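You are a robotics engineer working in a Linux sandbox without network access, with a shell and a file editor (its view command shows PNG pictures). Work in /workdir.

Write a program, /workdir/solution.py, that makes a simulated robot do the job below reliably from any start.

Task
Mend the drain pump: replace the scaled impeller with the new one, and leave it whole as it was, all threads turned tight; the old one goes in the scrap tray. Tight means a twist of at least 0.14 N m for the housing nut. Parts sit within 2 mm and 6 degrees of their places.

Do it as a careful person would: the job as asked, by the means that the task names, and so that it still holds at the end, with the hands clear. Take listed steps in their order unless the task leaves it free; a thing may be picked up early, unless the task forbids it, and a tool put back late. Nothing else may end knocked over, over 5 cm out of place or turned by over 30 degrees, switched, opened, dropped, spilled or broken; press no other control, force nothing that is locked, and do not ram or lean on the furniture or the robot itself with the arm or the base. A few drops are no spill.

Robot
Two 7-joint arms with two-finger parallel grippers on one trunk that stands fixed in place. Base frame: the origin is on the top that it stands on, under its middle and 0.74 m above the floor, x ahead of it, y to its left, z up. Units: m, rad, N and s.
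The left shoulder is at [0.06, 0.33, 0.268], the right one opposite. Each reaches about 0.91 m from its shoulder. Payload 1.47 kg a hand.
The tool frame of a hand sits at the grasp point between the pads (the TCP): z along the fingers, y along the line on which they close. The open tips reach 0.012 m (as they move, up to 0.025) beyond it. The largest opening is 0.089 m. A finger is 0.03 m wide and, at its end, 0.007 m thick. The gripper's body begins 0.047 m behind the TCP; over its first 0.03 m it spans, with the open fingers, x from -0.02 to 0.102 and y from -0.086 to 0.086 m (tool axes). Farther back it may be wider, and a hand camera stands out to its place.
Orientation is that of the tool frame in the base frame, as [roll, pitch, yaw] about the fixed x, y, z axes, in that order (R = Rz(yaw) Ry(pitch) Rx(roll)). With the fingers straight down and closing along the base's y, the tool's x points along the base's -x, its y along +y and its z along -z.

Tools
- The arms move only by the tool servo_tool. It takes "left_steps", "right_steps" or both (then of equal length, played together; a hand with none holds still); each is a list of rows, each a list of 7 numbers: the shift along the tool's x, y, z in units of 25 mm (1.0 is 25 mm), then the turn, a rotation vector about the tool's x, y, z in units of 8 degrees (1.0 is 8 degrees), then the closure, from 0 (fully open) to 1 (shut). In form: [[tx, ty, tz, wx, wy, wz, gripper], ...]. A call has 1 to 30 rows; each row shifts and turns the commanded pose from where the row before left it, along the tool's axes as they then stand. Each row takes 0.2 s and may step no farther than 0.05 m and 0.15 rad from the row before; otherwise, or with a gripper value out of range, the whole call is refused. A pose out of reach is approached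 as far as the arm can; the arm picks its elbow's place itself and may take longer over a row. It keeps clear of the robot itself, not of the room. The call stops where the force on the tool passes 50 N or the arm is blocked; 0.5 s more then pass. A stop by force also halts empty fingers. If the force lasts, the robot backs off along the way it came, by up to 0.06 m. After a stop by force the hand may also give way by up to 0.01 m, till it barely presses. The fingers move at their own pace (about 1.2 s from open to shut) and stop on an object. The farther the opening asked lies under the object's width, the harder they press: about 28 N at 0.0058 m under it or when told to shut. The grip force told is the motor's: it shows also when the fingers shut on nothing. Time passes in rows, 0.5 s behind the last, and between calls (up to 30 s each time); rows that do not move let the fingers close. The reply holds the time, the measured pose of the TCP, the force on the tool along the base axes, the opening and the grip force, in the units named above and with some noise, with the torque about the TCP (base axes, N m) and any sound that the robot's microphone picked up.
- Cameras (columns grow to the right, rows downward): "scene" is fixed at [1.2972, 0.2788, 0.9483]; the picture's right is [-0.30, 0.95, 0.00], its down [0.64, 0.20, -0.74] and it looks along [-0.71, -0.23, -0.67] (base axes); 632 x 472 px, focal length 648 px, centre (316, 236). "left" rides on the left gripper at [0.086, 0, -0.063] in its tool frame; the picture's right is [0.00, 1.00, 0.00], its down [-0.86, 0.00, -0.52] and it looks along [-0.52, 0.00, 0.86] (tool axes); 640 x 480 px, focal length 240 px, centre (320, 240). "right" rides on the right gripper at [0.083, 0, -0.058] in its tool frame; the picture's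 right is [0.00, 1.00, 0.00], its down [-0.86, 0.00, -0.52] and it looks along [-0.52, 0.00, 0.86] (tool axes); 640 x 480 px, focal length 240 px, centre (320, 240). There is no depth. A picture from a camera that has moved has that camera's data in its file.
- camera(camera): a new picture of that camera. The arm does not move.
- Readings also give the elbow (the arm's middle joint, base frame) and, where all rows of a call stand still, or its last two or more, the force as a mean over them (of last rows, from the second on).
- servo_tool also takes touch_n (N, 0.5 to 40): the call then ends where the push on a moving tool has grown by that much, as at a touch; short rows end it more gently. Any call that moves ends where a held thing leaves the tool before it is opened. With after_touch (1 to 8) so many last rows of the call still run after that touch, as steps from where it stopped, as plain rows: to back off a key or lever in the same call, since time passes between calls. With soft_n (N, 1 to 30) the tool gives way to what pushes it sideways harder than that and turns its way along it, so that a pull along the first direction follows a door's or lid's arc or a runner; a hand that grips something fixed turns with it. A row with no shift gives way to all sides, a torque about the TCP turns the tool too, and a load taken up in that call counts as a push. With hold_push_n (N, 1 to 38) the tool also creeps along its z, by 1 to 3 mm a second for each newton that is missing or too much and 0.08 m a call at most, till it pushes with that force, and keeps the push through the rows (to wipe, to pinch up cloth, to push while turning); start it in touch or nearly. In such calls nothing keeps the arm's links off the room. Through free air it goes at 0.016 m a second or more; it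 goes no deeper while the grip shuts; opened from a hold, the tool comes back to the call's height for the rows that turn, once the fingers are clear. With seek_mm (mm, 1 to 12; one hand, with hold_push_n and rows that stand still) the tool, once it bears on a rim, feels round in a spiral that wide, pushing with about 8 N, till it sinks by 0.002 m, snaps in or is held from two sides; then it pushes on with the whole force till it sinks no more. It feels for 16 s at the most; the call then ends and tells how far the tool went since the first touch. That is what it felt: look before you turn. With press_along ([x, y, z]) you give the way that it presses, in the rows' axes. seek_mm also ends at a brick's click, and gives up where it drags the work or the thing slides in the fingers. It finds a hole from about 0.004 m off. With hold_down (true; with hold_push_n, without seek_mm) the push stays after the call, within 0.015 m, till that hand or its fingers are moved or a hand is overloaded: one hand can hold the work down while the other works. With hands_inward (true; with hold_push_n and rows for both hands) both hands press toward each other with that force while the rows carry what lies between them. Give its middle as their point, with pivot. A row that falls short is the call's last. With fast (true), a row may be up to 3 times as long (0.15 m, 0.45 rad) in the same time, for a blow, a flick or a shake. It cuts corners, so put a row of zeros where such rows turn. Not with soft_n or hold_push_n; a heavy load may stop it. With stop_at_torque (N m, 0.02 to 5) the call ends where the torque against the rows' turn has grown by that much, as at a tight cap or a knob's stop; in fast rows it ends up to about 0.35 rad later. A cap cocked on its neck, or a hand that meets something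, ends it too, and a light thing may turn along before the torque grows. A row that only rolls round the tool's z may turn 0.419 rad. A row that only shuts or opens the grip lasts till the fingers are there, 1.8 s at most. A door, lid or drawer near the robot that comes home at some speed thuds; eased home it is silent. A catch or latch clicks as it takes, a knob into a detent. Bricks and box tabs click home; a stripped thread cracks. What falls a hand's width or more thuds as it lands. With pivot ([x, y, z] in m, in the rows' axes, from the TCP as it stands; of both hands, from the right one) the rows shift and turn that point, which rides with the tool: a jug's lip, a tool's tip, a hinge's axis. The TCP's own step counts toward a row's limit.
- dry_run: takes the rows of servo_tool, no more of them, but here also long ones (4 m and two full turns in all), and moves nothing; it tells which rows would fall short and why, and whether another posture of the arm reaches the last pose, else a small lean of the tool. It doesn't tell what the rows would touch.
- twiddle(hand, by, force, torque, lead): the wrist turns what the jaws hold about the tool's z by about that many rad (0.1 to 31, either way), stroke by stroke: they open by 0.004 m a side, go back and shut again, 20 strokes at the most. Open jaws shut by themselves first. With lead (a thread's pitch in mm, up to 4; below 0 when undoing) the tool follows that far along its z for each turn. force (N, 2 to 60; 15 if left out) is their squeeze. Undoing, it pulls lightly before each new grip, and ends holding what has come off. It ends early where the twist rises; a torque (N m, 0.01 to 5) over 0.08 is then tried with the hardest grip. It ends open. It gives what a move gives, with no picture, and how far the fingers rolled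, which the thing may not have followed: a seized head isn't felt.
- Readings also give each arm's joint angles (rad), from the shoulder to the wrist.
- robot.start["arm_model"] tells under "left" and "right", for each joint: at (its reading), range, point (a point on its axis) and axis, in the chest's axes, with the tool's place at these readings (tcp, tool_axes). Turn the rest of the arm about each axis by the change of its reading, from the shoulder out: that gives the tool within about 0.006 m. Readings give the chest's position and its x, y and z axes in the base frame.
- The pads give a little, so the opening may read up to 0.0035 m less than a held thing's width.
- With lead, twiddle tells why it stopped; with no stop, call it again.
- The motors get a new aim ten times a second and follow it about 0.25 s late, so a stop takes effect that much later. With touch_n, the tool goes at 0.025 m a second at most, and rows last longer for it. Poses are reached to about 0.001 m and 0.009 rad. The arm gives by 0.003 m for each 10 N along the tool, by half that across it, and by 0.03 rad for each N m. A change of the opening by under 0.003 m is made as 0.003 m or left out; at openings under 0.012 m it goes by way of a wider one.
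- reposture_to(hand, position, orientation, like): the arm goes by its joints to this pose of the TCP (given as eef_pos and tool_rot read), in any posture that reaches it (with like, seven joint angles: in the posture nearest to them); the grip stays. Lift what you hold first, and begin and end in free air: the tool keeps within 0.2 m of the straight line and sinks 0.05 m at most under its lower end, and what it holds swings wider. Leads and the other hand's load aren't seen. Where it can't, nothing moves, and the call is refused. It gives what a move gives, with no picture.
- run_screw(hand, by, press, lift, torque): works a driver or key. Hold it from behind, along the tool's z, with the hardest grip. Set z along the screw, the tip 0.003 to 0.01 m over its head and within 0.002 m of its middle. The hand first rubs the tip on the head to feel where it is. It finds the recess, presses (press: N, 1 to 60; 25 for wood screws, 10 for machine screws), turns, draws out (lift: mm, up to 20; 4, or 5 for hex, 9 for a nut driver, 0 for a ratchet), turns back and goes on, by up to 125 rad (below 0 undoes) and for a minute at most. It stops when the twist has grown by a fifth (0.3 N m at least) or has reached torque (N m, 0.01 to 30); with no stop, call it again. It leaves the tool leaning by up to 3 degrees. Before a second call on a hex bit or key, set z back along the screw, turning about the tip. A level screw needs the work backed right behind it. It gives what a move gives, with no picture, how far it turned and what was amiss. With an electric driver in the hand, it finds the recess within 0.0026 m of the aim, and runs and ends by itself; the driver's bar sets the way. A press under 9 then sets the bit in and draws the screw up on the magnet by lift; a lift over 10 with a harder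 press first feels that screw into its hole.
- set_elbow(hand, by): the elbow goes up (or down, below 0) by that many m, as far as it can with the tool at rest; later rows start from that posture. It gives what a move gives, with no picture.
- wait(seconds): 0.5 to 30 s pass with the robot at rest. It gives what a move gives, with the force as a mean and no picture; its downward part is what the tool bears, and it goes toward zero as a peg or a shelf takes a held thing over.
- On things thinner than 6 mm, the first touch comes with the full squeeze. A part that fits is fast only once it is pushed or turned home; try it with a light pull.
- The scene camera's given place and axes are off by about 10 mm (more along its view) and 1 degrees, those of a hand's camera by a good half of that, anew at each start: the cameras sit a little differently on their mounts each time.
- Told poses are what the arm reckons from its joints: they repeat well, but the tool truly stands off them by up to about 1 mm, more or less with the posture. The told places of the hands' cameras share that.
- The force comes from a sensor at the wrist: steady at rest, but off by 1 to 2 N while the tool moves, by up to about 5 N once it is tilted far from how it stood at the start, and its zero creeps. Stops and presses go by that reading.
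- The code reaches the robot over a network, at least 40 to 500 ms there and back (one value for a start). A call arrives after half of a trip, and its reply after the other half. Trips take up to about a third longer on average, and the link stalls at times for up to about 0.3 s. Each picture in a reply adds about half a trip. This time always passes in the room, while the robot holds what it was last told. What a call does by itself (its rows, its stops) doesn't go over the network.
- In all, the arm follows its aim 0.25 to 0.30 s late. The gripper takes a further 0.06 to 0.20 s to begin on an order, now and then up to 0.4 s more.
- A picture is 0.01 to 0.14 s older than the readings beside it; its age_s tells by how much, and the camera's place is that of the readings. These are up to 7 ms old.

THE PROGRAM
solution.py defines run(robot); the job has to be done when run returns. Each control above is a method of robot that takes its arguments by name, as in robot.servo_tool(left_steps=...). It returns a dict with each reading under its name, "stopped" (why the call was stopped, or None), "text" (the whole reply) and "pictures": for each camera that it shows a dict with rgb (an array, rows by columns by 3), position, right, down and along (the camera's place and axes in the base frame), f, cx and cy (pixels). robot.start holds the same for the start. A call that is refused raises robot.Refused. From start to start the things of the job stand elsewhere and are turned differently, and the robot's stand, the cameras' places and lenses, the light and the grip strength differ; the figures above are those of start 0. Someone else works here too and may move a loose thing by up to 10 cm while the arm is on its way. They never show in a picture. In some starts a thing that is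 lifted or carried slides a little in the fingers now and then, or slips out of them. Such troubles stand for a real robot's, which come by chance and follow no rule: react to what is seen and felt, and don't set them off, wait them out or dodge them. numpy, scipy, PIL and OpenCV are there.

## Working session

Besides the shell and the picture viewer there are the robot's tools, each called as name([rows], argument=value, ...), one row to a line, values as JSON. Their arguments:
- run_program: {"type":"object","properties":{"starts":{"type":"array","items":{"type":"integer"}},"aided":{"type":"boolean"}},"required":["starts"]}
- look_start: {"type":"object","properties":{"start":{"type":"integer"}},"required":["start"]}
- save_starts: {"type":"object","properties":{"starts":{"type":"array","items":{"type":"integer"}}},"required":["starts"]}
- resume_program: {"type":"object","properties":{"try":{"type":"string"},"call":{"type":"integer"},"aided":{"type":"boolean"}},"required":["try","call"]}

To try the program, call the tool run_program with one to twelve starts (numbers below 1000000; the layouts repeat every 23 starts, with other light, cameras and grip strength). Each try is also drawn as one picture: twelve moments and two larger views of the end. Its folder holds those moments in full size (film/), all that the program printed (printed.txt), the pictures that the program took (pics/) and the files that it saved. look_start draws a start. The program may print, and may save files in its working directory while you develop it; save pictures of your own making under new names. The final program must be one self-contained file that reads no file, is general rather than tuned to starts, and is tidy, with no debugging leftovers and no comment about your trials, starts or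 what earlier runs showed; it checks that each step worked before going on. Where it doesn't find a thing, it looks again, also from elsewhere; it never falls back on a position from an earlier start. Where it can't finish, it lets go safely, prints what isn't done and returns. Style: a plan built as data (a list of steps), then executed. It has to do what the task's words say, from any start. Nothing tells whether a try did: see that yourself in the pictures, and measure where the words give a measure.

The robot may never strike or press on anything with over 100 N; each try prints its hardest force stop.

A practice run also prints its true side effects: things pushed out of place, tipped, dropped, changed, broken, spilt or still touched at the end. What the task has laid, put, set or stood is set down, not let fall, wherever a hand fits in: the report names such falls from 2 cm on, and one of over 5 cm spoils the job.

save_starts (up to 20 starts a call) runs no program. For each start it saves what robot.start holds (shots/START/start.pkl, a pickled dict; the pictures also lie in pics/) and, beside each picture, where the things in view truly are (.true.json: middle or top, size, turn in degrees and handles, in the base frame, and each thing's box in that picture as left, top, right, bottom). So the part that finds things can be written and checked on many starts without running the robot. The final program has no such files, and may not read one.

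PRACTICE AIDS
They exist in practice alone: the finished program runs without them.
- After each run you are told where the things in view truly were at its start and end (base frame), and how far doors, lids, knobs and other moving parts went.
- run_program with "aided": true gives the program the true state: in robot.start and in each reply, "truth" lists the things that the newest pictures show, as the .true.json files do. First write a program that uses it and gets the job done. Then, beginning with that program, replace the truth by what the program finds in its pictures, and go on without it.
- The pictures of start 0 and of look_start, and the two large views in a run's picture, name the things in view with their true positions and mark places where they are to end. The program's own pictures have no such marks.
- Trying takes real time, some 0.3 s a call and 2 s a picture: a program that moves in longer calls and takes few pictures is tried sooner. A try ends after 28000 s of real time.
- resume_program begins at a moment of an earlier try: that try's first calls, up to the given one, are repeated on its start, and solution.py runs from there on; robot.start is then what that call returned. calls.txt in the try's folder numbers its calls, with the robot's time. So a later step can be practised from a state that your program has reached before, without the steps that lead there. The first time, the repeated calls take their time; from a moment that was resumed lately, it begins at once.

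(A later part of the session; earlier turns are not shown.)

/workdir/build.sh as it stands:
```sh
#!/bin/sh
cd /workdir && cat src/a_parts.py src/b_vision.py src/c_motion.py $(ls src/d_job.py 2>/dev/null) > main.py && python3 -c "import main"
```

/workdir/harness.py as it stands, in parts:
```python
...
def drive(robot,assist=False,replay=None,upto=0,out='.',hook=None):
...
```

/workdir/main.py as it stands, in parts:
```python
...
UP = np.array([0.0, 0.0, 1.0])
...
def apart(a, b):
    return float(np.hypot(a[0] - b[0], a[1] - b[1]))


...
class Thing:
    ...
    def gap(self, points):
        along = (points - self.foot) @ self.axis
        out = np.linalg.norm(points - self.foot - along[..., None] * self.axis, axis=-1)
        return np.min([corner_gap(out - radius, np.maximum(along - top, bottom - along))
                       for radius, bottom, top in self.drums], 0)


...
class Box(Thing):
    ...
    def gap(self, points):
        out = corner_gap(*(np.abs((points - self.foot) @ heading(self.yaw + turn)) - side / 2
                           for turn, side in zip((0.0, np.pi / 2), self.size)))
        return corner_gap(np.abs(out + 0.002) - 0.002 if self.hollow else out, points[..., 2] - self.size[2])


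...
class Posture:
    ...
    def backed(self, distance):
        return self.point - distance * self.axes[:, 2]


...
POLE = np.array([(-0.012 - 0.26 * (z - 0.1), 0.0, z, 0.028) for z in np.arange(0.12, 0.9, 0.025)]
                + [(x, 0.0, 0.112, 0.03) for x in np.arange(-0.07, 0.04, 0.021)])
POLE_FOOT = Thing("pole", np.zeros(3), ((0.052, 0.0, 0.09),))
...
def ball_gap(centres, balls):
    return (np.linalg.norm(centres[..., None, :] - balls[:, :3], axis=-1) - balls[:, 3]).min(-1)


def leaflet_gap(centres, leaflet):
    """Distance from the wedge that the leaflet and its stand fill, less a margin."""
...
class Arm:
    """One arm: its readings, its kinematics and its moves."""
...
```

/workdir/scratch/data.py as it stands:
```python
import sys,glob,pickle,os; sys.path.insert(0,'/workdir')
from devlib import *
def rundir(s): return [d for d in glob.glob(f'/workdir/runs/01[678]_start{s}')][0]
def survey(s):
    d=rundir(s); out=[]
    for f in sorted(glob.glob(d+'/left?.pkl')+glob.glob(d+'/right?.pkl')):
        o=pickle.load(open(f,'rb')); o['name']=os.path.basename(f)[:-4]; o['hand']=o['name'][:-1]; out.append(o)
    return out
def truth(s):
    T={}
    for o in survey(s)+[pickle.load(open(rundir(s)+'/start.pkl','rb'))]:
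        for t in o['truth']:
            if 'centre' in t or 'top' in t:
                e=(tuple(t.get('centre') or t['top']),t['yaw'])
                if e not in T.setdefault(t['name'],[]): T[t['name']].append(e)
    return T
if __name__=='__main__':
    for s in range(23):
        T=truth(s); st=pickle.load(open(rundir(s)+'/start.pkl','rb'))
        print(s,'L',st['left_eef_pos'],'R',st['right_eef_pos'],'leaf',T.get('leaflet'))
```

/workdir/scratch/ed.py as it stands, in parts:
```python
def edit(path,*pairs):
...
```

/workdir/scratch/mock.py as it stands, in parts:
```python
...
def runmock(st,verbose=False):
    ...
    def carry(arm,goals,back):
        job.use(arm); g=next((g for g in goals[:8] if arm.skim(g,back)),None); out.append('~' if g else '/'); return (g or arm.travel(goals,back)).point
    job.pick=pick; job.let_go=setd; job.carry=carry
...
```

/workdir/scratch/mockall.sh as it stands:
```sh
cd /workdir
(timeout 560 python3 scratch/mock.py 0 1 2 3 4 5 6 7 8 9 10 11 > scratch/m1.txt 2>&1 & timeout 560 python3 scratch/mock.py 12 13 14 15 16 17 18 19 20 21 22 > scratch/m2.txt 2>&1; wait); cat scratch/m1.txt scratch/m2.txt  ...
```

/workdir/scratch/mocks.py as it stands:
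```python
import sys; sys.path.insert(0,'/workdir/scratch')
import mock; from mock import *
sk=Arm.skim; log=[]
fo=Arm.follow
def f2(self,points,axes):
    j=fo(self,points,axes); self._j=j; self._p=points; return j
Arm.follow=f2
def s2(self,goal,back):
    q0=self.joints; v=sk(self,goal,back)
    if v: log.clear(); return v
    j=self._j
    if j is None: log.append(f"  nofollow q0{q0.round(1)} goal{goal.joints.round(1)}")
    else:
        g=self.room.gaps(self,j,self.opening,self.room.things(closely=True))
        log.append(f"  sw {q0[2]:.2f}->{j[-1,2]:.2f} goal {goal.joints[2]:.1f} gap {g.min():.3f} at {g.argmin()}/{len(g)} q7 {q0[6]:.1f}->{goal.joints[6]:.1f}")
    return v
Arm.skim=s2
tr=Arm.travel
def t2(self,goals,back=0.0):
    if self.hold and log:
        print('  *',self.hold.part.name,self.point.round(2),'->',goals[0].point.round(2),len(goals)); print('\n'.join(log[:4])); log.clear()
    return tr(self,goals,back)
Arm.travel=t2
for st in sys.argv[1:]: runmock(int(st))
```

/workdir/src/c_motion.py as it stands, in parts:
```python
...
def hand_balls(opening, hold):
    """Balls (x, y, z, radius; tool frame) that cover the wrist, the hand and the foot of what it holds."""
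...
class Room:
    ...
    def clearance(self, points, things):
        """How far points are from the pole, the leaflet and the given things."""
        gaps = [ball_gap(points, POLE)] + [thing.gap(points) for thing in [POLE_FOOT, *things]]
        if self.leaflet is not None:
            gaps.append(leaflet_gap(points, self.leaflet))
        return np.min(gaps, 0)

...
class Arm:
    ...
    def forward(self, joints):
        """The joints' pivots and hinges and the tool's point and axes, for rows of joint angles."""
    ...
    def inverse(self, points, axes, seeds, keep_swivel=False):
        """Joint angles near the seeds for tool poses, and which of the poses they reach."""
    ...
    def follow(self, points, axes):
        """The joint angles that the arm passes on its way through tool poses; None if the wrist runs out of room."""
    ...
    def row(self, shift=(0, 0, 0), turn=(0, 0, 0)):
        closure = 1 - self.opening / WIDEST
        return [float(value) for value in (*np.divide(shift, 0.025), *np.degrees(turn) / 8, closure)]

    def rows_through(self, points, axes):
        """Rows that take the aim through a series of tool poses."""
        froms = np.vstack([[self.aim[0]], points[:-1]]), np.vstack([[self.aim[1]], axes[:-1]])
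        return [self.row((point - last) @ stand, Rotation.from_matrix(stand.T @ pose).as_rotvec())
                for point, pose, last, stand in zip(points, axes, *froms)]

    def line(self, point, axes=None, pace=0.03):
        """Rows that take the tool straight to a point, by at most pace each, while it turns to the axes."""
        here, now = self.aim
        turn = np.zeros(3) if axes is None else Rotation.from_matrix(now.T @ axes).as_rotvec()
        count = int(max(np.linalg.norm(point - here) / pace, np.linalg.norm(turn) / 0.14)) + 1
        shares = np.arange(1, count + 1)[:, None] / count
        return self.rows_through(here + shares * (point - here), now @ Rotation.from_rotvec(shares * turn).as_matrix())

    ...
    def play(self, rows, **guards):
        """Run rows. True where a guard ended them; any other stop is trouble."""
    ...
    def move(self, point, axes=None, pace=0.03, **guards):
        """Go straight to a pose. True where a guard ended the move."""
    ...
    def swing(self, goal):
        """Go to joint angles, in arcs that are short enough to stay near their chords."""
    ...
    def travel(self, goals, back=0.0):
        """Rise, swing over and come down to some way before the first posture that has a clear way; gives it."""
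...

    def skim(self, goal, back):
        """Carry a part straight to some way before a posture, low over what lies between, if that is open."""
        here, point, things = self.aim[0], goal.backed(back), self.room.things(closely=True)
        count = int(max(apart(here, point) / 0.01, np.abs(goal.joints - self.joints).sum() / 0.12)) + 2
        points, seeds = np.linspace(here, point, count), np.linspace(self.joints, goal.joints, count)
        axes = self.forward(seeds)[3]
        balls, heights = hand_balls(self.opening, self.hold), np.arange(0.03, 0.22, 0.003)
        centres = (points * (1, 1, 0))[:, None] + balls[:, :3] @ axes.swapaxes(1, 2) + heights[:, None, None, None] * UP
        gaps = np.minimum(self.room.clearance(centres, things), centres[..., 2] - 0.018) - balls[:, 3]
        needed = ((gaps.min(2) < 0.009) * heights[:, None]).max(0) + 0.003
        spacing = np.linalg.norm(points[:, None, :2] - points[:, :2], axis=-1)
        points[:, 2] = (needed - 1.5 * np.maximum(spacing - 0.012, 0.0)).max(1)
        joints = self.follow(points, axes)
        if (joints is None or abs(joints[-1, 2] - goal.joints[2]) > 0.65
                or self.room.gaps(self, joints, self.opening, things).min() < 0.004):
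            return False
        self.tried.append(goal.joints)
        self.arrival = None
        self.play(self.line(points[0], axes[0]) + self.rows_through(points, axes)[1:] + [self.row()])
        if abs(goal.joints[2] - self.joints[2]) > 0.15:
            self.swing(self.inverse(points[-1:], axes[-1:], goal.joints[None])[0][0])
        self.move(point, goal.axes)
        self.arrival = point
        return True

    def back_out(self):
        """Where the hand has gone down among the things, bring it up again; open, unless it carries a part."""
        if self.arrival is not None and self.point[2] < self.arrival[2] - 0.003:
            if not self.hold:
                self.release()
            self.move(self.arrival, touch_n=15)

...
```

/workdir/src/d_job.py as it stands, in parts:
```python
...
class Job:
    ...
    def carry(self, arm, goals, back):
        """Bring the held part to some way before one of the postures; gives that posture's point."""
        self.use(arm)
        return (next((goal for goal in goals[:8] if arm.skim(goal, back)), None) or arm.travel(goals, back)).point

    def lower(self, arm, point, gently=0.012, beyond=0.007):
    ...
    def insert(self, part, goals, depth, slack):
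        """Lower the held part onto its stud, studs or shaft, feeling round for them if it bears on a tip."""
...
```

```bash
cd /workdir; cp -r src /tmp/src_before_bend; cat > /tmp/e.py <<'E'
import sys; sys.path.insert(0,'/workdir/scratch')
from ed import edit
edit('src/c_motion.py',
('    def skim(self, goal, back):','    def back_out(self):','''    def skim(self, goal, back, bend):
        """Carry a part to some way before a posture, low over what lies between, if that is open.

        The way is straight where bend is 0, and curves round the arm's base where it is 1.
        """
        here, point, things = self.aim[0], goal.backed(back), self.room.things(closely=True)
        count = int(max((1 + bend / 2) * apart(here, point) / 0.01, np.abs(goal.joints - self.joints).sum() / 0.12)) + 2
        _, _, arc, axes = self.forward(np.linspace(self.joints, goal.joints, count))
        points = np.linspace(here, point, count) + bend * (arc - np.linspace(arc[0], arc[-1], count))
        balls, heights = hand_balls(self.opening, self.hold), np.arange(0.03, 0.22, 0.003)
        centres = (points * (1, 1, 0))[:, None] + balls[:, :3] @ axes.swapaxes(1, 2) + heights[:, None, None, None] * UP
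        gaps = np.minimum(self.room.clearance(centres, things), centres[..., 2] - 0.018) - balls[:, 3]
        needed = ((gaps.min(2) < 0.009) * heights[:, None]).max(0) + 0.003
        spacing = np.linalg.norm(points[:, None, :2] - points[:, :2], axis=-1)
        points[:, 2] = (needed - 1.5 * np.maximum(spacing - 0.012, 0.0)).max(1)
        joints = self.follow(points, axes)
        if joints is None:
            return False
        steps = int(abs(goal.joints[2] - joints[-1, 2]) / 0.3 + 0.5) + 1
        swivels, good = self.inverse(points[[-1] * steps], axes[[-1] * steps],
                                     np.linspace(joints[-1], goal.joints, steps), keep_swivel=True)
        if not good.all() or self.room.gaps(self, np.vstack([joints, swivels]), self.opening, things).min() < 0.004:
            return False
        self.tried.append(goal.joints)
        self.arrival = None
        self.play(self.line(points[0], axes[0]) + self.rows_through(points, axes)[1:] + [self.row()])
        for stop in swivels[1:]:
            self.swing(stop)
        self.move(point, goal.axes)
        self.arrival = point
        return True

'''))
edit('src/d_job.py',
('''        return (next((goal for goal in goals[:8] if arm.skim(goal, back)), None) or arm.travel(goals, back)).point
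''','''        for bend, goal in product((0.0, 1.0), goals[:8]):
            if arm.skim(goal, back, bend):
                return goal.point
        return arm.travel(goals, back).point
'''))
edit('scratch/mock.py',("g=next((g for g in goals[:8] if arm.skim(g,back)),None)","g=next((g for b,g in product((0,1),goals[:8]) if arm.skim(g,back,b)),None)"))
edit('scratch/mocks.py',("def s2(self,goal,back):","def s2(self,goal,back,b):"),("sk(self,goal,back)","sk(self,goal,back,b)"),("log[:4]","log[:2]+log[-2:]"))
E
python3 /tmp/e.py && ./build.sh && (timeout 560 python3 scratch/mocks.py 1 3 4 6 > /tmp/a.txt 2>&1 & timeout 560 python3 scratch/mocks.py 8 9 16 20 > /tmp/b.txt 2>&1; wait); cat /tmp/a.txt /tmp/b.txt | cut -c1-330
```

```text
1 right [0.2, 0.32] spans [0.6, 1.8, 2.4] 2 t 1177 calls 513 cpu 13 leafgap 0.077 ~ rvta[ 0.24 -0.06] ~ rvta[0.32 0.19] ~ rvta[ 0.23 -0.12] r^hou ~ rvta[0.26 0.06] r^sca ~ rvta[0.3  0.25] l^sca ~ lvtr[0.14 0.54] r^new ~ rvpu r^hou ~ rvpu r^fir ~ r^sec ~ r^thi ~
3 right [0.27, 0.28] spans [2.4, 0.4, 2.4] 3 t 1319 calls 603 cpu 18 leafgap 0.079 ~ rvta[ 0.16 -0.12] ~ rvta[0.21 0.21] ~ rvta[ 0.21 -0.09] r^hou ~ rvta[0.17 0.02] r^sca ~ rvta[0.21 0.14] l^scas0.5 ~ lvtr[0.05 0.53]t-10 l^new ~ lvta[0.21 0.14] r^new ~ rvpu r^hou ~ rvpu r^firs-1.0 ~ r^sec ~ r^thi ~
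  * first nut [ 0.2  -0.22  0.07] -> [ 0.02 -0.14  0.12] 1
  sw -0.00->0.23 goal 0.0 gap -0.009 at 14/21 q7 0.6->0.0
  sw -0.00->0.23 goal 0.0 gap -0.018 at 19/30 q7 0.6->0.0
  sw -0.00->0.23 goal 0.0 gap -0.009 at 14/21 q7 0.6->0.0
  sw -0.00->0.23 goal 0.0 gap -0.018 at 19/30 q7 0.6->0.0
  * third nut [-0.01  0.12  0.07] -> [ 0.09 -0.19  0.12] 1
  sw -0.93->-0.46 goal 0.0 gap -0.055 at 22/72 q7 -1.9->1.6
  sw -0.93->-0.58 goal 0.0 gap -0.016 at 19/72 q7 -1.9->1.6
  sw -0.93->-0.46 goal 0.0 gap -0.055 at 22/72 q7 -1.9->1.6
  sw -0.93->-0.58 goal 0.0 gap -0.016 at 19/72 q7 -1.9->1.6
4 left [0.29, 0.26] spans [2.4, 2.4, 1.1] 3 t 1031 calls 409 cpu 18 leafgap 0.048 ~ lvta[ 0.2  -0.22] ~ lvta[ 0.21 -0.28] ~ lvta[-0.01  0.12] l^hou ~ lvta[ 0.18 -0.03] l^sca ~ lvtr[0.13 0.11] r^new ~ rvta[ 0.21 -0.15] l^new ~ lvpu l^hou ~ lvpu l^fir / l^sec ~ l^this-1.0 /
  * scaled impeller [0.17 0.15 0.13] -> [0.04 0.17 0.04] 33
  sw -0.00->0.25 goal 0.0 gap -0.003 at 9/18 q7 0.3->-1.0
  sw -0.00->0.22 goal 0.0 gap -0.005 at 9/16 q7 0.3->-0.7
  sw -0.00->0.28 goal 0.5 gap -0.004 at 12/25 q7 0.3->-1.0
  sw -0.00->0.20 goal 0.0 gap -0.014 at 14/22 q7 0.3->-0.5
6 right [0.22, 0.32] spans [2.4, 2.4, 2.4] 3 t 897 calls 338 cpu 13 leafgap 0.041 ~ rvta[ 0.23 -0.1 ] ~ rvta[0.32 0.14] ~ rvta[ 0.17 -0.11] r^hou ~ rvta[0.26 0.01] r^sca / rvtr[0.04 0.17] l^new ~ lvta[0.29 0.21] r^new ~ rvpu r^hou ~ rvpu r^fir ~ r^sec ~ r^thi ~
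8 right [0.32, 0.32] spans [2.4, 2.4, 1.3] 3 t 984 calls 385 cpu 13 leafgap 0.018 ~ rvta[0.27 0.28] ~ rvta[ 0.3  -0.18] ~ rvta[0.22 0.26] r^hou ~ rvta[0.28 0.03] r^sca ~ rvtr[ 0.2  -0.11] l^newt-10s-1.0 ~ lvta[0.26 0.19]t-10 r^new ~ rvpu r^hou ~ rvpu r^fir ~ r^sec ~ r^thi ~
9 right [0.25, 0.32] spans [2.4, 2.4, 2.4] 3 t 968 calls 361 cpu 14 leafgap 0.088 ~ rvta[ 0.15 -0.12] ~ rvta[0.21 0.22] ~ rvta[0.27 0.08] r^hou ~ rvta[ 0.23 -0.05] l^sca ~ lvtr[0.19 0.46]t-10 l^newt-10 ~ lvta[0.26 0.14]t-10 r^new ~ rvpu r^hou ~ rvpu r^firs-1.0 ~ r^sec ~ r^thi ~
16 left [0.31, 0.26] spans [2.4, 2.4, 2.4] 3 t 910 calls 344 cpu 11 leafgap 0.117 ~ lvta[0.23 0.1 ] ~ lvta[ 0.32 -0.1 ] ~ lvta[ 0.26 -0.27] l^hou ~ lvta[ 0.26 -0.  ] l^sca ~ lvtr[0.06 0.14]t-10 r^newt-10 ~ rvta[ 0.3 -0.2]t-10 l^new ~ lvpu l^hou ~ lvpu l^fir ~ l^sec ~ l^thi ~
20 right [0.25, 0.28] spans [2.4, 2.4, 2.4] 2 t 879 calls 328 cpu 11 leafgap 0.125 ~ rvta[ 0.14 -0.11] ~ rvta[0.32 0.09] ~ rvta[0.32 0.01] r^hou ~ rvta[ 0.24 -0.09] r^sca ~ rvtr[0.21 0.31]t-10 r^news-1.0 ~ rvpu r^hou ~ rvpu r^firs-1.0 ~ r^sec ~ r^thi ~
```

```bash
cd /workdir; cat > scratch/mocks2.py <<'E'
import sys; sys.path.insert(0,'/workdir/scratch')
import mock; from mock import *
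fo=Arm.follow
def f2(self,points,axes):
    j=fo(self,points,axes); self._j=j; self._p=points; return j
Arm.follow=f2
tr=Arm.travel
class Stop(Exception): pass
def t2(self,goals,back=0.0):
    if self.hold:
        print('  *',self.hold.part.name,self.point.round(2),'->',goals[0].point.round(2),len(goals))
        pl=self.play
        def p2(*a,**k): raise Stop()
        self.play=p2
        for b in (0,1,-1,2):
            res=[]
            for g in goals:
                try: self.skim(g,back,b); res.append('.')
                except Stop: res.append('Y'); self.tried.pop()
            print(b,''.join(res))
        self.skim(goals[0],back,0); j=self._j
        things=self.room.things(closely=True); i=self.room.gaps(self,j,self.opening,things).argmin()
        c,r=self.balls(j[[i]],self.opening); c=c[0]
        print('pole',(ball_gap(c,POLE)-r).round(3).min(),(ball_gap(c,POLE)-r).argmin(),[(t.name,(t.gap(c)-r).min().round(3),(t.gap(c)-r).argmin()) for t in things+[POLE_FOOT] if (t.gap(c)-r).min()<0.01],'leaf',(leaflet_gap(c,self.room.leaflet)-r).min(), self._p[i])
        del self.play
    return tr(self,goals,back)
Arm.travel=t2
for st in sys.argv[1:]: runmock(int(st))
E
timeout 500 python3 scratch/mocks2.py 4 6 | cut -c1-250
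```

```text
  * first nut [ 0.2  -0.22  0.07] -> [ 0.02 -0.14  0.12] 1
0 .
1 .
-1 .
2 .
pole 0.095 9 [] leaf 0.17274055456836895 [ 0.072 -0.167  0.168]
  * third nut [-0.01  0.12  0.07] -> [ 0.09 -0.19  0.12] 1
0 .
1 .
-1 .
2 Y
pole -0.055 14 [] leaf 0.12255106051767276 [0.024 0.021 0.222]
4 left [0.29, 0.26] spans [2.4, 2.4, 1.1] 3 t 1031 calls 409 cpu 21 leafgap 0.048 ~ lvta[ 0.2  -0.22] ~ lvta[ 0.21 -0.28] ~ lvta[-0.01  0.12] l^hou ~ lvta[ 0.18 -0.03] l^sca ~ lvtr[0.13 0.11] r^new ~ rvta[ 0.21 -0.15] l^new ~ lvpu l^hou ~ lvpu l^fir 
  * scaled impeller [0.17 0.15 0.13] -> [0.04 0.17 0.04] 33
0 ..........Y..Y..Y..YY..YY.YYYYYYY
1 .............Y..Y..Y...YY.Y...YYY
-1 ..Y.Y...Y.Y..Y..Y..YY.YYYYYYYYYYY
2 .............Y..Y..Y...YY.Y...YYY
pole 0.105 9 [] leaf 0.15371339357977803 [0.099 0.161 0.132]
6 right [0.22, 0.32] spans [2.4, 2.4, 2.4] 3 t 897 calls 338 cpu 31 leafgap 0.041 ~ rvta[ 0.23 -0.1 ] ~ rvta[0.32 0.14] ~ rvta[ 0.17 -0.11] r^hou ~ rvta[0.26 0.01] r^sca / rvtr[0.04 0.17] l^new ~ lvta[0.29 0.21] r^new ~ rvpu r^hou ~ rvpu r^fir ~ r^se
```

```bash
cd /workdir; cat > /tmp/e.py <<'E'
import sys; sys.path.insert(0,'/workdir/scratch')
from ed import edit
edit('src/c_motion.py',("The way is straight where bend is 0, and curves round the arm's base where it is 1.","The way is straight where bend is 0, and curves round the arm's base the more, the greater it is."))
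edit('src/d_job.py',("for bend, goal in product((0.0, 1.0), goals[:8]):","for goal, bend in product(goals[:16], (0.0, 1.0, 2.0)):"))
edit('scratch/mock.py',("for b,g in product((0,1),goals[:8])","for g,b in product(goals[:16],(0,1,2))"))
E
python3 /tmp/e.py && ./build.sh && sh scratch/mockall.sh 300
```

```text
 1 0 right [0.11, 0.32] spans [2.4, 2.4, 2.4] 3 t 914 calls 343 cpu 10 leafgap 0.032 ~ rvta[ 0.35 -0.09] ~ rvta[0.52 0.02] ~ rvta[ 0.41 -0.09] r^hou ~ rvta[ 0.24 -0.04] r^sca ~ rvtr[0.5  0.24]t-10 r^new ~ rvpu r^hou ~ rvpu r^fir ~ r^sec ~ r^thi ~
 1 1 right [0.2, 0.32] spans [0.6, 1.8, 2.4] 2 t 1177 calls 513 cpu 12 leafgap 0.077 ~ rvta[ 0.24 -0.06] ~ rvta[0.32 0.19] ~ rvta[ 0.23 -0.12] r^hou ~ rvta[0.26 0.06] r^sca ~ rvta[0.3  0.25] l^sca ~ lvtr[0.14 0.54] r^new ~ rvpu r^hou ~ rvpu r^fir ~ r^sec ~ r^thi ~
 1 2 right [0.11, 0.32] spans [2.4, 2.4, 2.4] 3 t 838 calls 318 cpu 10 leafgap 0.032 ~ rvta[0.52 0.04] ~ rvta[ 0.5  -0.02] ~ rvta[0.23 0.01] r^hou ~ rvta[ 0.35 -0.11] r^sca ~ rvtr[0.51 0.17] r^new ~ rvpu r^hou ~ rvpu r^fir ~ r^sec ~ r^thi ~
 1 3 right [0.27, 0.28] spans [2.4, 0.4, 2.4] 3 t 1319 calls 603 cpu 14 leafgap 0.079 ~ rvta[ 0.16 -0.12] ~ rvta[0.21 0.21] ~ rvta[ 0.21 -0.09] r^hou ~ rvta[0.17 0.02] r^sca ~ rvta[0.21 0.14] l^scas0.5 ~ lvtr[0.05 0.53]t-10 l^new ~ lvta[0.21 0.14] r^new ~ rvpu r^hou ~ rvpu r^firs-1.0 ~ r^sec ~ 
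 1 4 left [0.29, 0.26] spans [2.4, 2.4, 1.1] 3 t 1049 calls 412 cpu 14 leafgap 0.048 ~ lvta[ 0.2  -0.22] ~ lvta[ 0.21 -0.28] ~ lvta[-0.01  0.12] l^hou ~ lvta[ 0.18 -0.03] l^sca ~ lvtr[0.13 0.11] r^new ~ rvta[ 0.21 -0.15] l^new ~ lvpu l^hou ~ lvpu l^fir / l^sec ~ l^this-1.0 ~
 1 5 right [0.21, 0.32] spans [2.4, 0.4, 2.4] 3 t 1328 calls 603 cpu 12 leafgap 0.02 ~ rvta[ 0.15 -0.12] ~ rvta[0.21 0.21] ~ rvta[ 0.21 -0.12] r^hou ~ rvta[0.17 0.02] r^sca ~ rvta[0.21 0.14] l^scas0.5 ~ lvtr[0.15 0.5 ]t-10 l^newt-10 ~ lvta[0.21 0.14]t-10 r^new ~ rvpu r^hou ~ rvpu r^firs-1.0 ~ r
 1 6 right [0.22, 0.32] spans [2.4, 2.4, 2.4] 3 t 900 calls 338 cpu 13 leafgap 0.042 ~ rvta[ 0.23 -0.1 ] ~ rvta[0.32 0.14] ~ rvta[ 0.17 -0.11] r^hou ~ rvta[0.26 0.01] r^sca ~ rvtr[0.04 0.17] l^new ~ lvta[0.29 0.21] r^new ~ rvpu r^hou ~ rvpu r^fir ~ r^sec ~ r^thi ~
 1 7 right [0.12, 0.32] spans [2.4, 2.4, 2.4] 3 t 902 calls 340 cpu 10 leafgap 0.011 ~ rvta[0.44 0.19] ~ rvta[0.52 0.07] ~ rvta[ 0.45 -0.06] r^hou ~ rvta[ 0.3  -0.09] l^sca ~ lvtr[0.62 0.24] r^new ~ rvpu r^hou ~ rvpu r^fir ~ r^sec ~ r^thi ~
 1 8 right [0.32, 0.32] spans [2.4, 2.4, 1.3] 3 t 984 calls 385 cpu 11 leafgap 0.018 ~ rvta[0.27 0.28] ~ rvta[ 0.3  -0.18] ~ rvta[0.22 0.26] r^hou ~ rvta[0.28 0.03] r^sca ~ rvtr[ 0.2  -0.11] l^newt-10s-1.0 ~ lvta[0.26 0.19]t-10 r^new ~ rvpu r^hou ~ rvpu r^fir ~ r^sec ~ r^thi ~
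 1 9 right [0.25, 0.32] spans [2.4, 2.4, 2.4] 3 t 968 calls 361 cpu 13 leafgap 0.088 ~ rvta[ 0.15 -0.12] ~ rvta[0.21 0.22] ~ rvta[0.27 0.08] r^hou ~ rvta[ 0.23 -0.05] l^sca ~ lvtr[0.19 0.46]t-10 l^newt-10 ~ lvta[0.26 0.14]t-10 r^new ~ rvpu r^hou ~ rvpu r^firs-1.0 ~ r^sec ~ r^thi ~
 1 10 right [0.1, 0.32] spans [2.4, 2.4, 2.4] 3 t 911 calls 344 cpu 12 leafgap 0.008 ~ rvta[ 0.23 -0.12] ~ rvta[0.52 0.06] ~ rvta[ 0.35 -0.09] r^hou ~ rvta[0.5  0.16] l^sca ~ lvtr[0.53 0.38] l^new ~ lvta[ 0.29 -0.05] r^new ~ rvpu r^hou ~ rvpu r^fir ~ r^sec ~ r^thi ~
 1 11 right [0.22, 0.32] spans [2.4, 2.4, 2.4] 3 t 950 calls 356 cpu 18 leafgap 0.013 ~ rvta[ 0.23 -0.11] ~ rvta[0.32 0.14] ~ rvta[ 0.18 -0.08] r^hou ~ rvta[0.26 0.01] l^scas-1.0 ~ lvtr[0.26 0.46] l^new ~ lvta[0.29 0.21] r^new ~ rvpu r^hou ~ rvpu r^fir ~ r^sec ~ r^thi ~
 1 12 left [0.31, 0.25] spans [2.4, 2.4, 2.4] 3 t 831 calls 316 cpu 10 leafgap 0.097 ~ lvta[ 0.32 -0.04] ~ lvta[0.32 0.02] ~ lvta[ 0.09 -0.17] l^hou ~ lvta[ 0.28 -0.18] l^sca ~ lvtr[0.22 0.19]t-10 l^new ~ lvpu l^hou ~ lvpu l^fir ~ l^sec ~ l^thi ~
 1 13 left [0.32, 0.32] spans [2.4, 0.5, 2.4] 3 t 1172 calls 515 cpu 9 leafgap 0.017 ~ lvta[ 0.27 -0.21] ~ lvta[ 0.26 -0.27] ~ lvta[0.23 0.1 ] l^hou ~ lvta[ 0.28 -0.09] l^sca ~ lvtr[ 0.2 -0.4]t-20 l^new ~ lvpu l^hou ~ lvpu l^fir ~ l^sec ~ l^thi ~
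 1 14 left [0.31, 0.26] spans [2.4, 2.4, 2.4] 3 t 830 calls 314 cpu 10 leafgap 0.104 ~ lvta[0.21 0.03] ~ lvta[ 0.27 -0.11] ~ lvta[ 0.26 -0.16] l^hou ~ lvta[0.1  0.08] l^sca ~ lvtr[0.23 0.15] l^new ~ lvpu l^hou ~ lvpu l^fir ~ l^sec ~ l^thi ~
 1 15 left [0.32, 0.32] spans [2.4, 0.5, 2.4] 3 t 1242 calls 544 cpu 12 leafgap 0.01 ~ lvta[ 0.26 -0.23] ~ lvta[ 0.26 -0.29] ~ lvta[0.24 0.09] l^hou ~ lvta[ 0.24 -0.03] l^sca ~ lvta[ 0.27 -0.15] r^sca ~ rvtr[ 0.19 -0.5 ]t-10 r^new ~ rvta[ 0.27 -0.15] l^new ~ lvpu l^hou ~ lvpu l^fir ~ l^sec ~ l^
 1 16 left [0.31, 0.26] spans [2.4, 2.4, 2.4] 3 t 913 calls 345 cpu 10 leafgap 0.078 ~ lvta[0.23 0.1 ] ~ lvta[ 0.32 -0.1 ] ~ lvta[ 0.26 -0.27] l^hou ~ lvta[ 0.26 -0.  ] l^sca ~ lvtr[0.05 0.14]t-10 r^newt-10 ~ rvta[ 0.3 -0.2]t-10 l^new ~ lvpu l^hou ~ lvpu l^fir ~ l^sec ~ l^thi ~
 1 17 left [0.32, 0.24] spans [2.4, 2.4, 2.4] 3 t 845 calls 318 cpu 9 leafgap 0.107 ~ lvta[ 0.27 -0.08] ~ lvta[0.26 0.14] ~ lvta[ 0.23 -0.23] l^hou ~ lvta[0.23 0.03] l^sca ~ lvtr[0.11 0.15]t-10 l^new ~ lvpu l^hou ~ lvpu l^fir ~ l^sec ~ l^thi ~
 1 18 left [0.32, 0.28] spans [2.4, 2.4, 2.4] 3 t 904 calls 343 cpu 10 leafgap 0.105 ~ lvta[0.23 0.1 ] ~ lvta[ 0.32 -0.11] ~ lvta[ 0.26 -0.27] l^hou ~ lvta[ 0.27 -0.  ] l^sca ~ lvtr[0.06 0.13]t-10 r^newt-10s-1.0 ~ rvta[ 0.3 -0.2]t-10 l^new ~ lvpu l^hou ~ lvpu l^fir ~ l^sec ~ l^thi ~
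 1 19 left [0.32, 0.3] spans [2.4, 2.4, 2.4] 3 t 850 calls 318 cpu 9 leafgap 0.131 ~ lvta[0.24 0.09] ~ lvta[0.2  0.13] ~ lvta[ 0.32 -0.12] l^hou ~ lvta[ 0.27 -0.02] l^sca ~ lvtr[0.06 0.17]t-20 l^new ~ lvpu l^hou ~ lvpu l^fir ~ l^sec ~ l^thi ~
 1 20 right [0.25, 0.28] spans [2.4, 2.4, 2.4] 2 t 879 calls 328 cpu 10 leafgap 0.125 ~ rvta[ 0.14 -0.11] ~ rvta[0.32 0.09] ~ rvta[0.32 0.01] r^hou ~ rvta[ 0.24 -0.09] r^sca ~ rvtr[0.21 0.31]t-10 r^news-1.0 ~ rvpu r^hou ~ rvpu r^firs-1.0 ~ r^sec ~ r^thi ~
 1 21 left [0.32, 0.32] spans [2.4, 0.5, 2.4] 3 t 1185 calls 518 cpu 9 leafgap 0.013 ~ lvta[ 0.28 -0.14] ~ lvta[0.27 0.08] ~ lvta[0.28 0.14] l^hou ~ lvta[ 0.24 -0.03] l^sca ~ lvtr[ 0.2  -0.36]t-10 l^news-0.5 ~ lvpu l^hou ~ lvpu l^fir ~ l^sec ~ l^thi ~
 1 22 right [0.11, 0.32] spans [2.4, 2.4, 2.4] 3 t 886 calls 331 cpu 11 leafgap 0.009 ~ rvta[ 0.23 -0.12] ~ rvta[0.52 0.06] ~ rvta[ 0.35 -0.09] r^hou ~ rvta[0.5  0.16] l^sca ~ lvtr[0.63 0.3 ] r^new ~ rvpu r^hou ~ rvpu r^fir ~ r^sec ~ r^thi ~
```

```bash
cd /workdir; cat > solution.py <<'E'
import os; os.environ['OMP_NUM_THREADS']='1'
import sys; sys.path.insert(0,'/workdir')
import harness
def run(robot): harness.drive(robot)
E
python3 -c "print([s%23 for s in (300,302,303,305,307,308,315,319)])"
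```

```text
[1, 3, 4, 6, 8, 9, 16, 20]
```

run_program(starts=[300,302,303,305,307,308,315,319], aided=true)

```text
start 300: the program ran to its end; ended at 1200 s after 579 calls; force stops 0; side effects: none; picture: runs/031_start300/film.png
truly, at the start (base frame, m): new impeller middle [0.167, -0.082, 0.013], turned -46.0 degrees; pump housing middle [0.176, 0.205, 0.085], turned 90.0 degrees; housing nut middle [0.119, 0.205, 0.08], turned 90.0 degrees; housing nut middle [0.194, 0.16, 0.08], turned 90.0 degrees; housing nut middle [0.194, 0.25, 0.08], turned 90.0 degrees; scaled impeller middle [0.17, 0.205, 0.073], turned 90.0 degrees; scrap tray top [0.141, 0.539, 0.004], turned 128.0 degrees
truly, at the end (base frame, m): new impeller middle [0.17, 0.205, 0.073], turned -90.0 degrees; pump housing middle [0.176, 0.206, 0.085], turned 90.0 degrees; housing nut middle [0.119, 0.205, 0.08], turned 6.0 degrees; housing nut middle [0.194, 0.16, 0.08], turned 58.0 degrees; housing nut middle [0.194, 0.25, 0.08], turned 95.0 degrees; scaled impeller middle [0.142, 0.545, 0.017], turned 120.0 degrees; scrap tray top [0.141, 0.539, 0.004], turned 128.0 degrees
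[579 t1200 take the hands away] The pump is mended.
end t 1199.5 calls 579 cpu 15

start 302: the program ran to its end; ended at 1558 s after 658 calls; force stops 0; side effects: none; picture: runs/031_start302/film.png
truly, at the start (base frame, m): new impeller middle [0.083, -0.114, 0.013], turned -89.0 degrees; pump housing middle [0.076, 0.155, 0.085], turned 90.0 degrees; housing nut middle [0.019, 0.155, 0.08], turned 90.0 degrees; housing nut middle [0.094, 0.11, 0.08], turned 90.0 degrees; housing nut middle [0.094, 0.2, 0.08], turned 90.0 degrees; scaled impeller middle [0.07, 0.155, 0.073], turned 90.0 degrees; scrap tray top [0.05, 0.522, 0.004], turned 110.0 degrees
truly, at the end (base frame, m): new impeller middle [0.07, 0.155, 0.073], turned 30.0 degrees; pump housing middle [0.076, 0.155, 0.085], turned 90.0 degrees; housing nut middle [0.019, 0.155, 0.08], turned 134.0 degrees; housing nut middle [0.094, 0.11, 0.08], turned 17.0 degrees; housing nut middle [0.094, 0.2, 0.08], turned 101.0 degrees; scaled impeller middle [0.049, 0.524, 0.017], turned 166.0 degrees; scrap tray top [0.049, 0.522, 0.004], turned 110.0 degrees
[656 t1557 take the hands away] The pump is mended.
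end t 1557.2 calls 656 cpu 18

start 303: the program ran to its end; ended at 1368 s after 615 calls; force stops 0; side effects: none; picture: runs/031_start303/film.png
truly, at the start (base frame, m): new impeller middle [0.125, -0.571, 0.013], turned -20.0 degrees; pump housing middle [0.076, -0.145, 0.085], turned 90.0 degrees; housing nut middle [0.019, -0.145, 0.08], turned 90.0 degrees; housing nut middle [0.094, -0.19, 0.08], turned 90.0 degrees; housing nut middle [0.094, -0.1, 0.08], turned 90.0 degrees; scrap tray top [0.128, 0.12, 0.004], turned 107.0 degrees
truly, at the end (base frame, m): pump housing middle [0.076, -0.146, 0.085], turned 90.0 degrees; housing nut middle [0.019, -0.145, 0.08], turned 7.0 degrees; housing nut middle [0.094, -0.19, 0.08], turned -60.0 degrees; housing nut middle [0.094, -0.1, 0.08], turned 154.0 degrees; scaled impeller middle [0.13, 0.111, 0.017], turned 75.0 degrees; scrap tray top [0.128, 0.12, 0.004], turned 107.0 degrees
[120 t292 unscrew the second nut]   the second nut slipped out of the fingers
[130 t311 lay the second nut aside]   ~found second nut fallen lean 1 true 0 at [24, 45, 88] err [0.0, -0.4, 1.8]
[152 t363 lay the second nut aside]   ~found second nut table lean 0 true 0 at [138, -135, 14] err [0.0, -0.3, -0.5]
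[615 t1368 take the hands away] The pump is mended.
end t 1368.2 calls 615 cpu 24

start 305: the program ran to its end; ended at 1155 s after 441 calls; force stops 0; side effects: none; picture: runs/031_start305/film.png
truly, at the start (base frame, m): new impeller middle [0.211, -0.172, 0.013], turned -145.0 degrees; pump housing middle [0.176, 0.155, 0.085], turned 90.0 degrees; housing nut middle [0.119, 0.155, 0.08], turned 90.0 degrees; housing nut middle [0.194, 0.11, 0.08], turned 90.0 degrees; housing nut middle [0.194, 0.2, 0.08], turned 90.0 degrees; scrap tray top [0.035, 0.167, 0.004], turned 90.0 degrees
truly, at the end (base frame, m): pump housing middle [0.176, 0.155, 0.085], turned 90.0 degrees; housing nut middle [0.119, 0.155, 0.08], turned 140.0 degrees; housing nut middle [0.194, 0.11, 0.08], turned -3.0 degrees; housing nut middle [0.194, 0.2, 0.08], turned -158.0 degrees; scaled impeller middle [0.038, 0.175, 0.017], turned -166.0 degrees; scrap tray top [0.035, 0.167, 0.004], turned 90.0 degrees
[87 t220 lay the first nut aside]   the first nut slipped out of the fingers
[95 t236 lay the first nut aside]   ~found first nut fallen lean 84 true 78 at [120, -42, 10] err [-1.5, 0.5, 0.5]
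[118 t293 lay the first nut aside]   ~found first nut table lean 0 true 0 at [142, -14, 14] err [0.0, 0.0, -0.5]
[441 t1155 take the hands away] The pump is mended.
end t 1155.1 calls 441 cpu 18

start 307: the program ran to its end; ended at 1151 s after 503 calls; force stops 0; side effects: none; picture: runs/031_start307/film.png
truly, at the start (base frame, m): new impeller middle [0.013, 0.495, 0.013], turned -70.0 degrees; pump housing middle [0.124, 0.145, 0.085], turned -90.0 degrees; housing nut middle [0.181, 0.145, 0.08], turned -90.0 degrees; housing nut middle [0.106, 0.19, 0.08], turned -90.0 degrees; housing nut middle [0.106, 0.1, 0.08], turned -90.0 degrees; scaled impeller middle [0.13, 0.145, 0.073], turned -90.0 degrees; leaflet middle [0.489, 0.16, 0.133], turned -84.0 degrees; scrap tray middle [0.202, -0.112, 0.013], turned -85.0 degrees
truly, at the end (base frame, m): new impeller middle [0.13, 0.145, 0.073], turned 150.0 degrees; pump housing middle [0.124, 0.145, 0.085], turned -90.0 degrees; housing nut middle [0.181, 0.145, 0.08], turned 71.0 degrees; housing nut middle [0.106, 0.19, 0.08], turned -123.0 degrees; housing nut middle [0.106, 0.1, 0.08], turned -60.0 degrees
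[283 t633 screw the first nut on tight]   the first nut slipped out of the fingers
[292 t647 screw the first nut on tight]   ~found first nut fallen lean 84 true 79 at [152, 147, 10] err [-0.3, -0.4, 0.5]
[323 t715 screw the first nut on tight]   ~found first nut table lean 0 true 0 at [124, -75, 15] err [-0.3, -0.0, -0.5]
[503 t1151 take the hands away] The pump is mended.
end t 1151.1 calls 503 cpu 20

start 308: the program ran to its end; ended at 1000 s after 423 calls; force stops 0; side effects: none; picture: runs/031_start308/film.png
truly, at the start (base frame, m): new impeller middle [0.171, -0.243, 0.013], turned 7.0 degrees; pump housing middle [0.126, 0.105, 0.085], turned 90.0 degrees; housing nut middle [0.069, 0.105, 0.08], turned 90.0 degrees; housing nut middle [0.144, 0.06, 0.08], turned 90.0 degrees; housing nut middle [0.144, 0.15, 0.08], turned 90.0 degrees; scrap tray top [0.185, 0.457, 0.004], turned 53.0 degrees; scrap tray middle [0.185, 0.457, 0.013], turned 53.0 degrees
truly, at the end (base frame, m): new impeller middle [0.12, 0.105, 0.073], turned 90.0 degrees; pump housing middle [0.126, 0.106, 0.085], turned 90.0 degrees; housing nut middle [0.069, 0.105, 0.08], turned -78.0 degrees; housing nut middle [0.144, 0.06, 0.08], turned 103.0 degrees; housing nut middle [0.144, 0.15, 0.08], turned -25.0 degrees; scaled impeller middle [0.188, 0.459, 0.017], turned 180.0 degrees; scrap tray top [0.185, 0.457, 0.004], turned 53.0 degrees
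[423 t1000 take the hands away] The pump is mended.
end t 999.6 calls 423 cpu 15

start 315: the program ran to its end; ended at 958 s after 414 calls; force stops 0; side effects: none; picture: runs/031_start315/film.png
truly, at the start (base frame, m): new impeller middle [0.276, -0.368, 0.013], turned -143.0 degrees; pump housing middle [0.176, -0.145, 0.085], turned 90.0 degrees; housing nut middle [0.119, -0.145, 0.08], turned 90.0 degrees; housing nut middle [0.194, -0.19, 0.08], turned 90.0 degrees; housing nut middle [0.194, -0.1, 0.08], turned 90.0 degrees; scaled impeller middle [0.17, -0.145, 0.073], turned 90.0 degrees; scrap tray top [0.054, 0.143, 0.004], turned 101.0 degrees
truly, at the end (base frame, m): pump housing middle [0.176, -0.146, 0.085], turned 90.0 degrees; housing nut middle [0.119, -0.145, 0.08], turned 88.0 degrees; housing nut middle [0.194, -0.19, 0.08], turned 1.0 degrees; housing nut middle [0.194, -0.1, 0.08], turned 12.0 degrees; scaled impeller middle [0.051, 0.141, 0.017], turned 44.0 degrees; scrap tray top [0.053, 0.142, 0.004], turned 101.0 degrees
[414 t958 take the hands away] The pump is mended.
end t 957.8 calls 414 cpu 13

start 319: the program ran to its end; ended at 1021 s after 412 calls; force stops 0; side effects: none; picture: runs/031_start319/film.png
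truly, at the start (base frame, m): new impeller middle [0.256, -0.232, 0.013], turned 3.0 degrees; pump housing middle [0.176, 0.055, 0.085], turned 90.0 degrees; housing nut middle [0.119, 0.055, 0.08], turned 90.0 degrees; housing nut middle [0.194, 0.01, 0.08], turned 90.0 degrees; housing nut middle [0.194, 0.1, 0.08], turned 90.0 degrees; scrap tray top [0.206, 0.307, 0.004], turned -58.0 degrees; scrap tray middle [0.206, 0.307, 0.013], turned -58.0 degrees
truly, at the end (base frame, m): pump housing middle [0.176, 0.055, 0.085], turned 90.0 degrees; housing nut middle [0.119, 0.055, 0.08], turned -23.0 degrees; housing nut middle [0.194, 0.01, 0.08], turned -66.0 degrees; housing nut middle [0.194, 0.1, 0.08], turned -20.0 degrees; scaled impeller middle [0.207, 0.308, 0.017], turned 16.0 degrees; scrap tray top [0.206, 0.308, 0.004], turned -58.0 degrees
[412 t1021 take the hands away] The pump is mended.
end t 1021.1 calls 412 cpu 12
```

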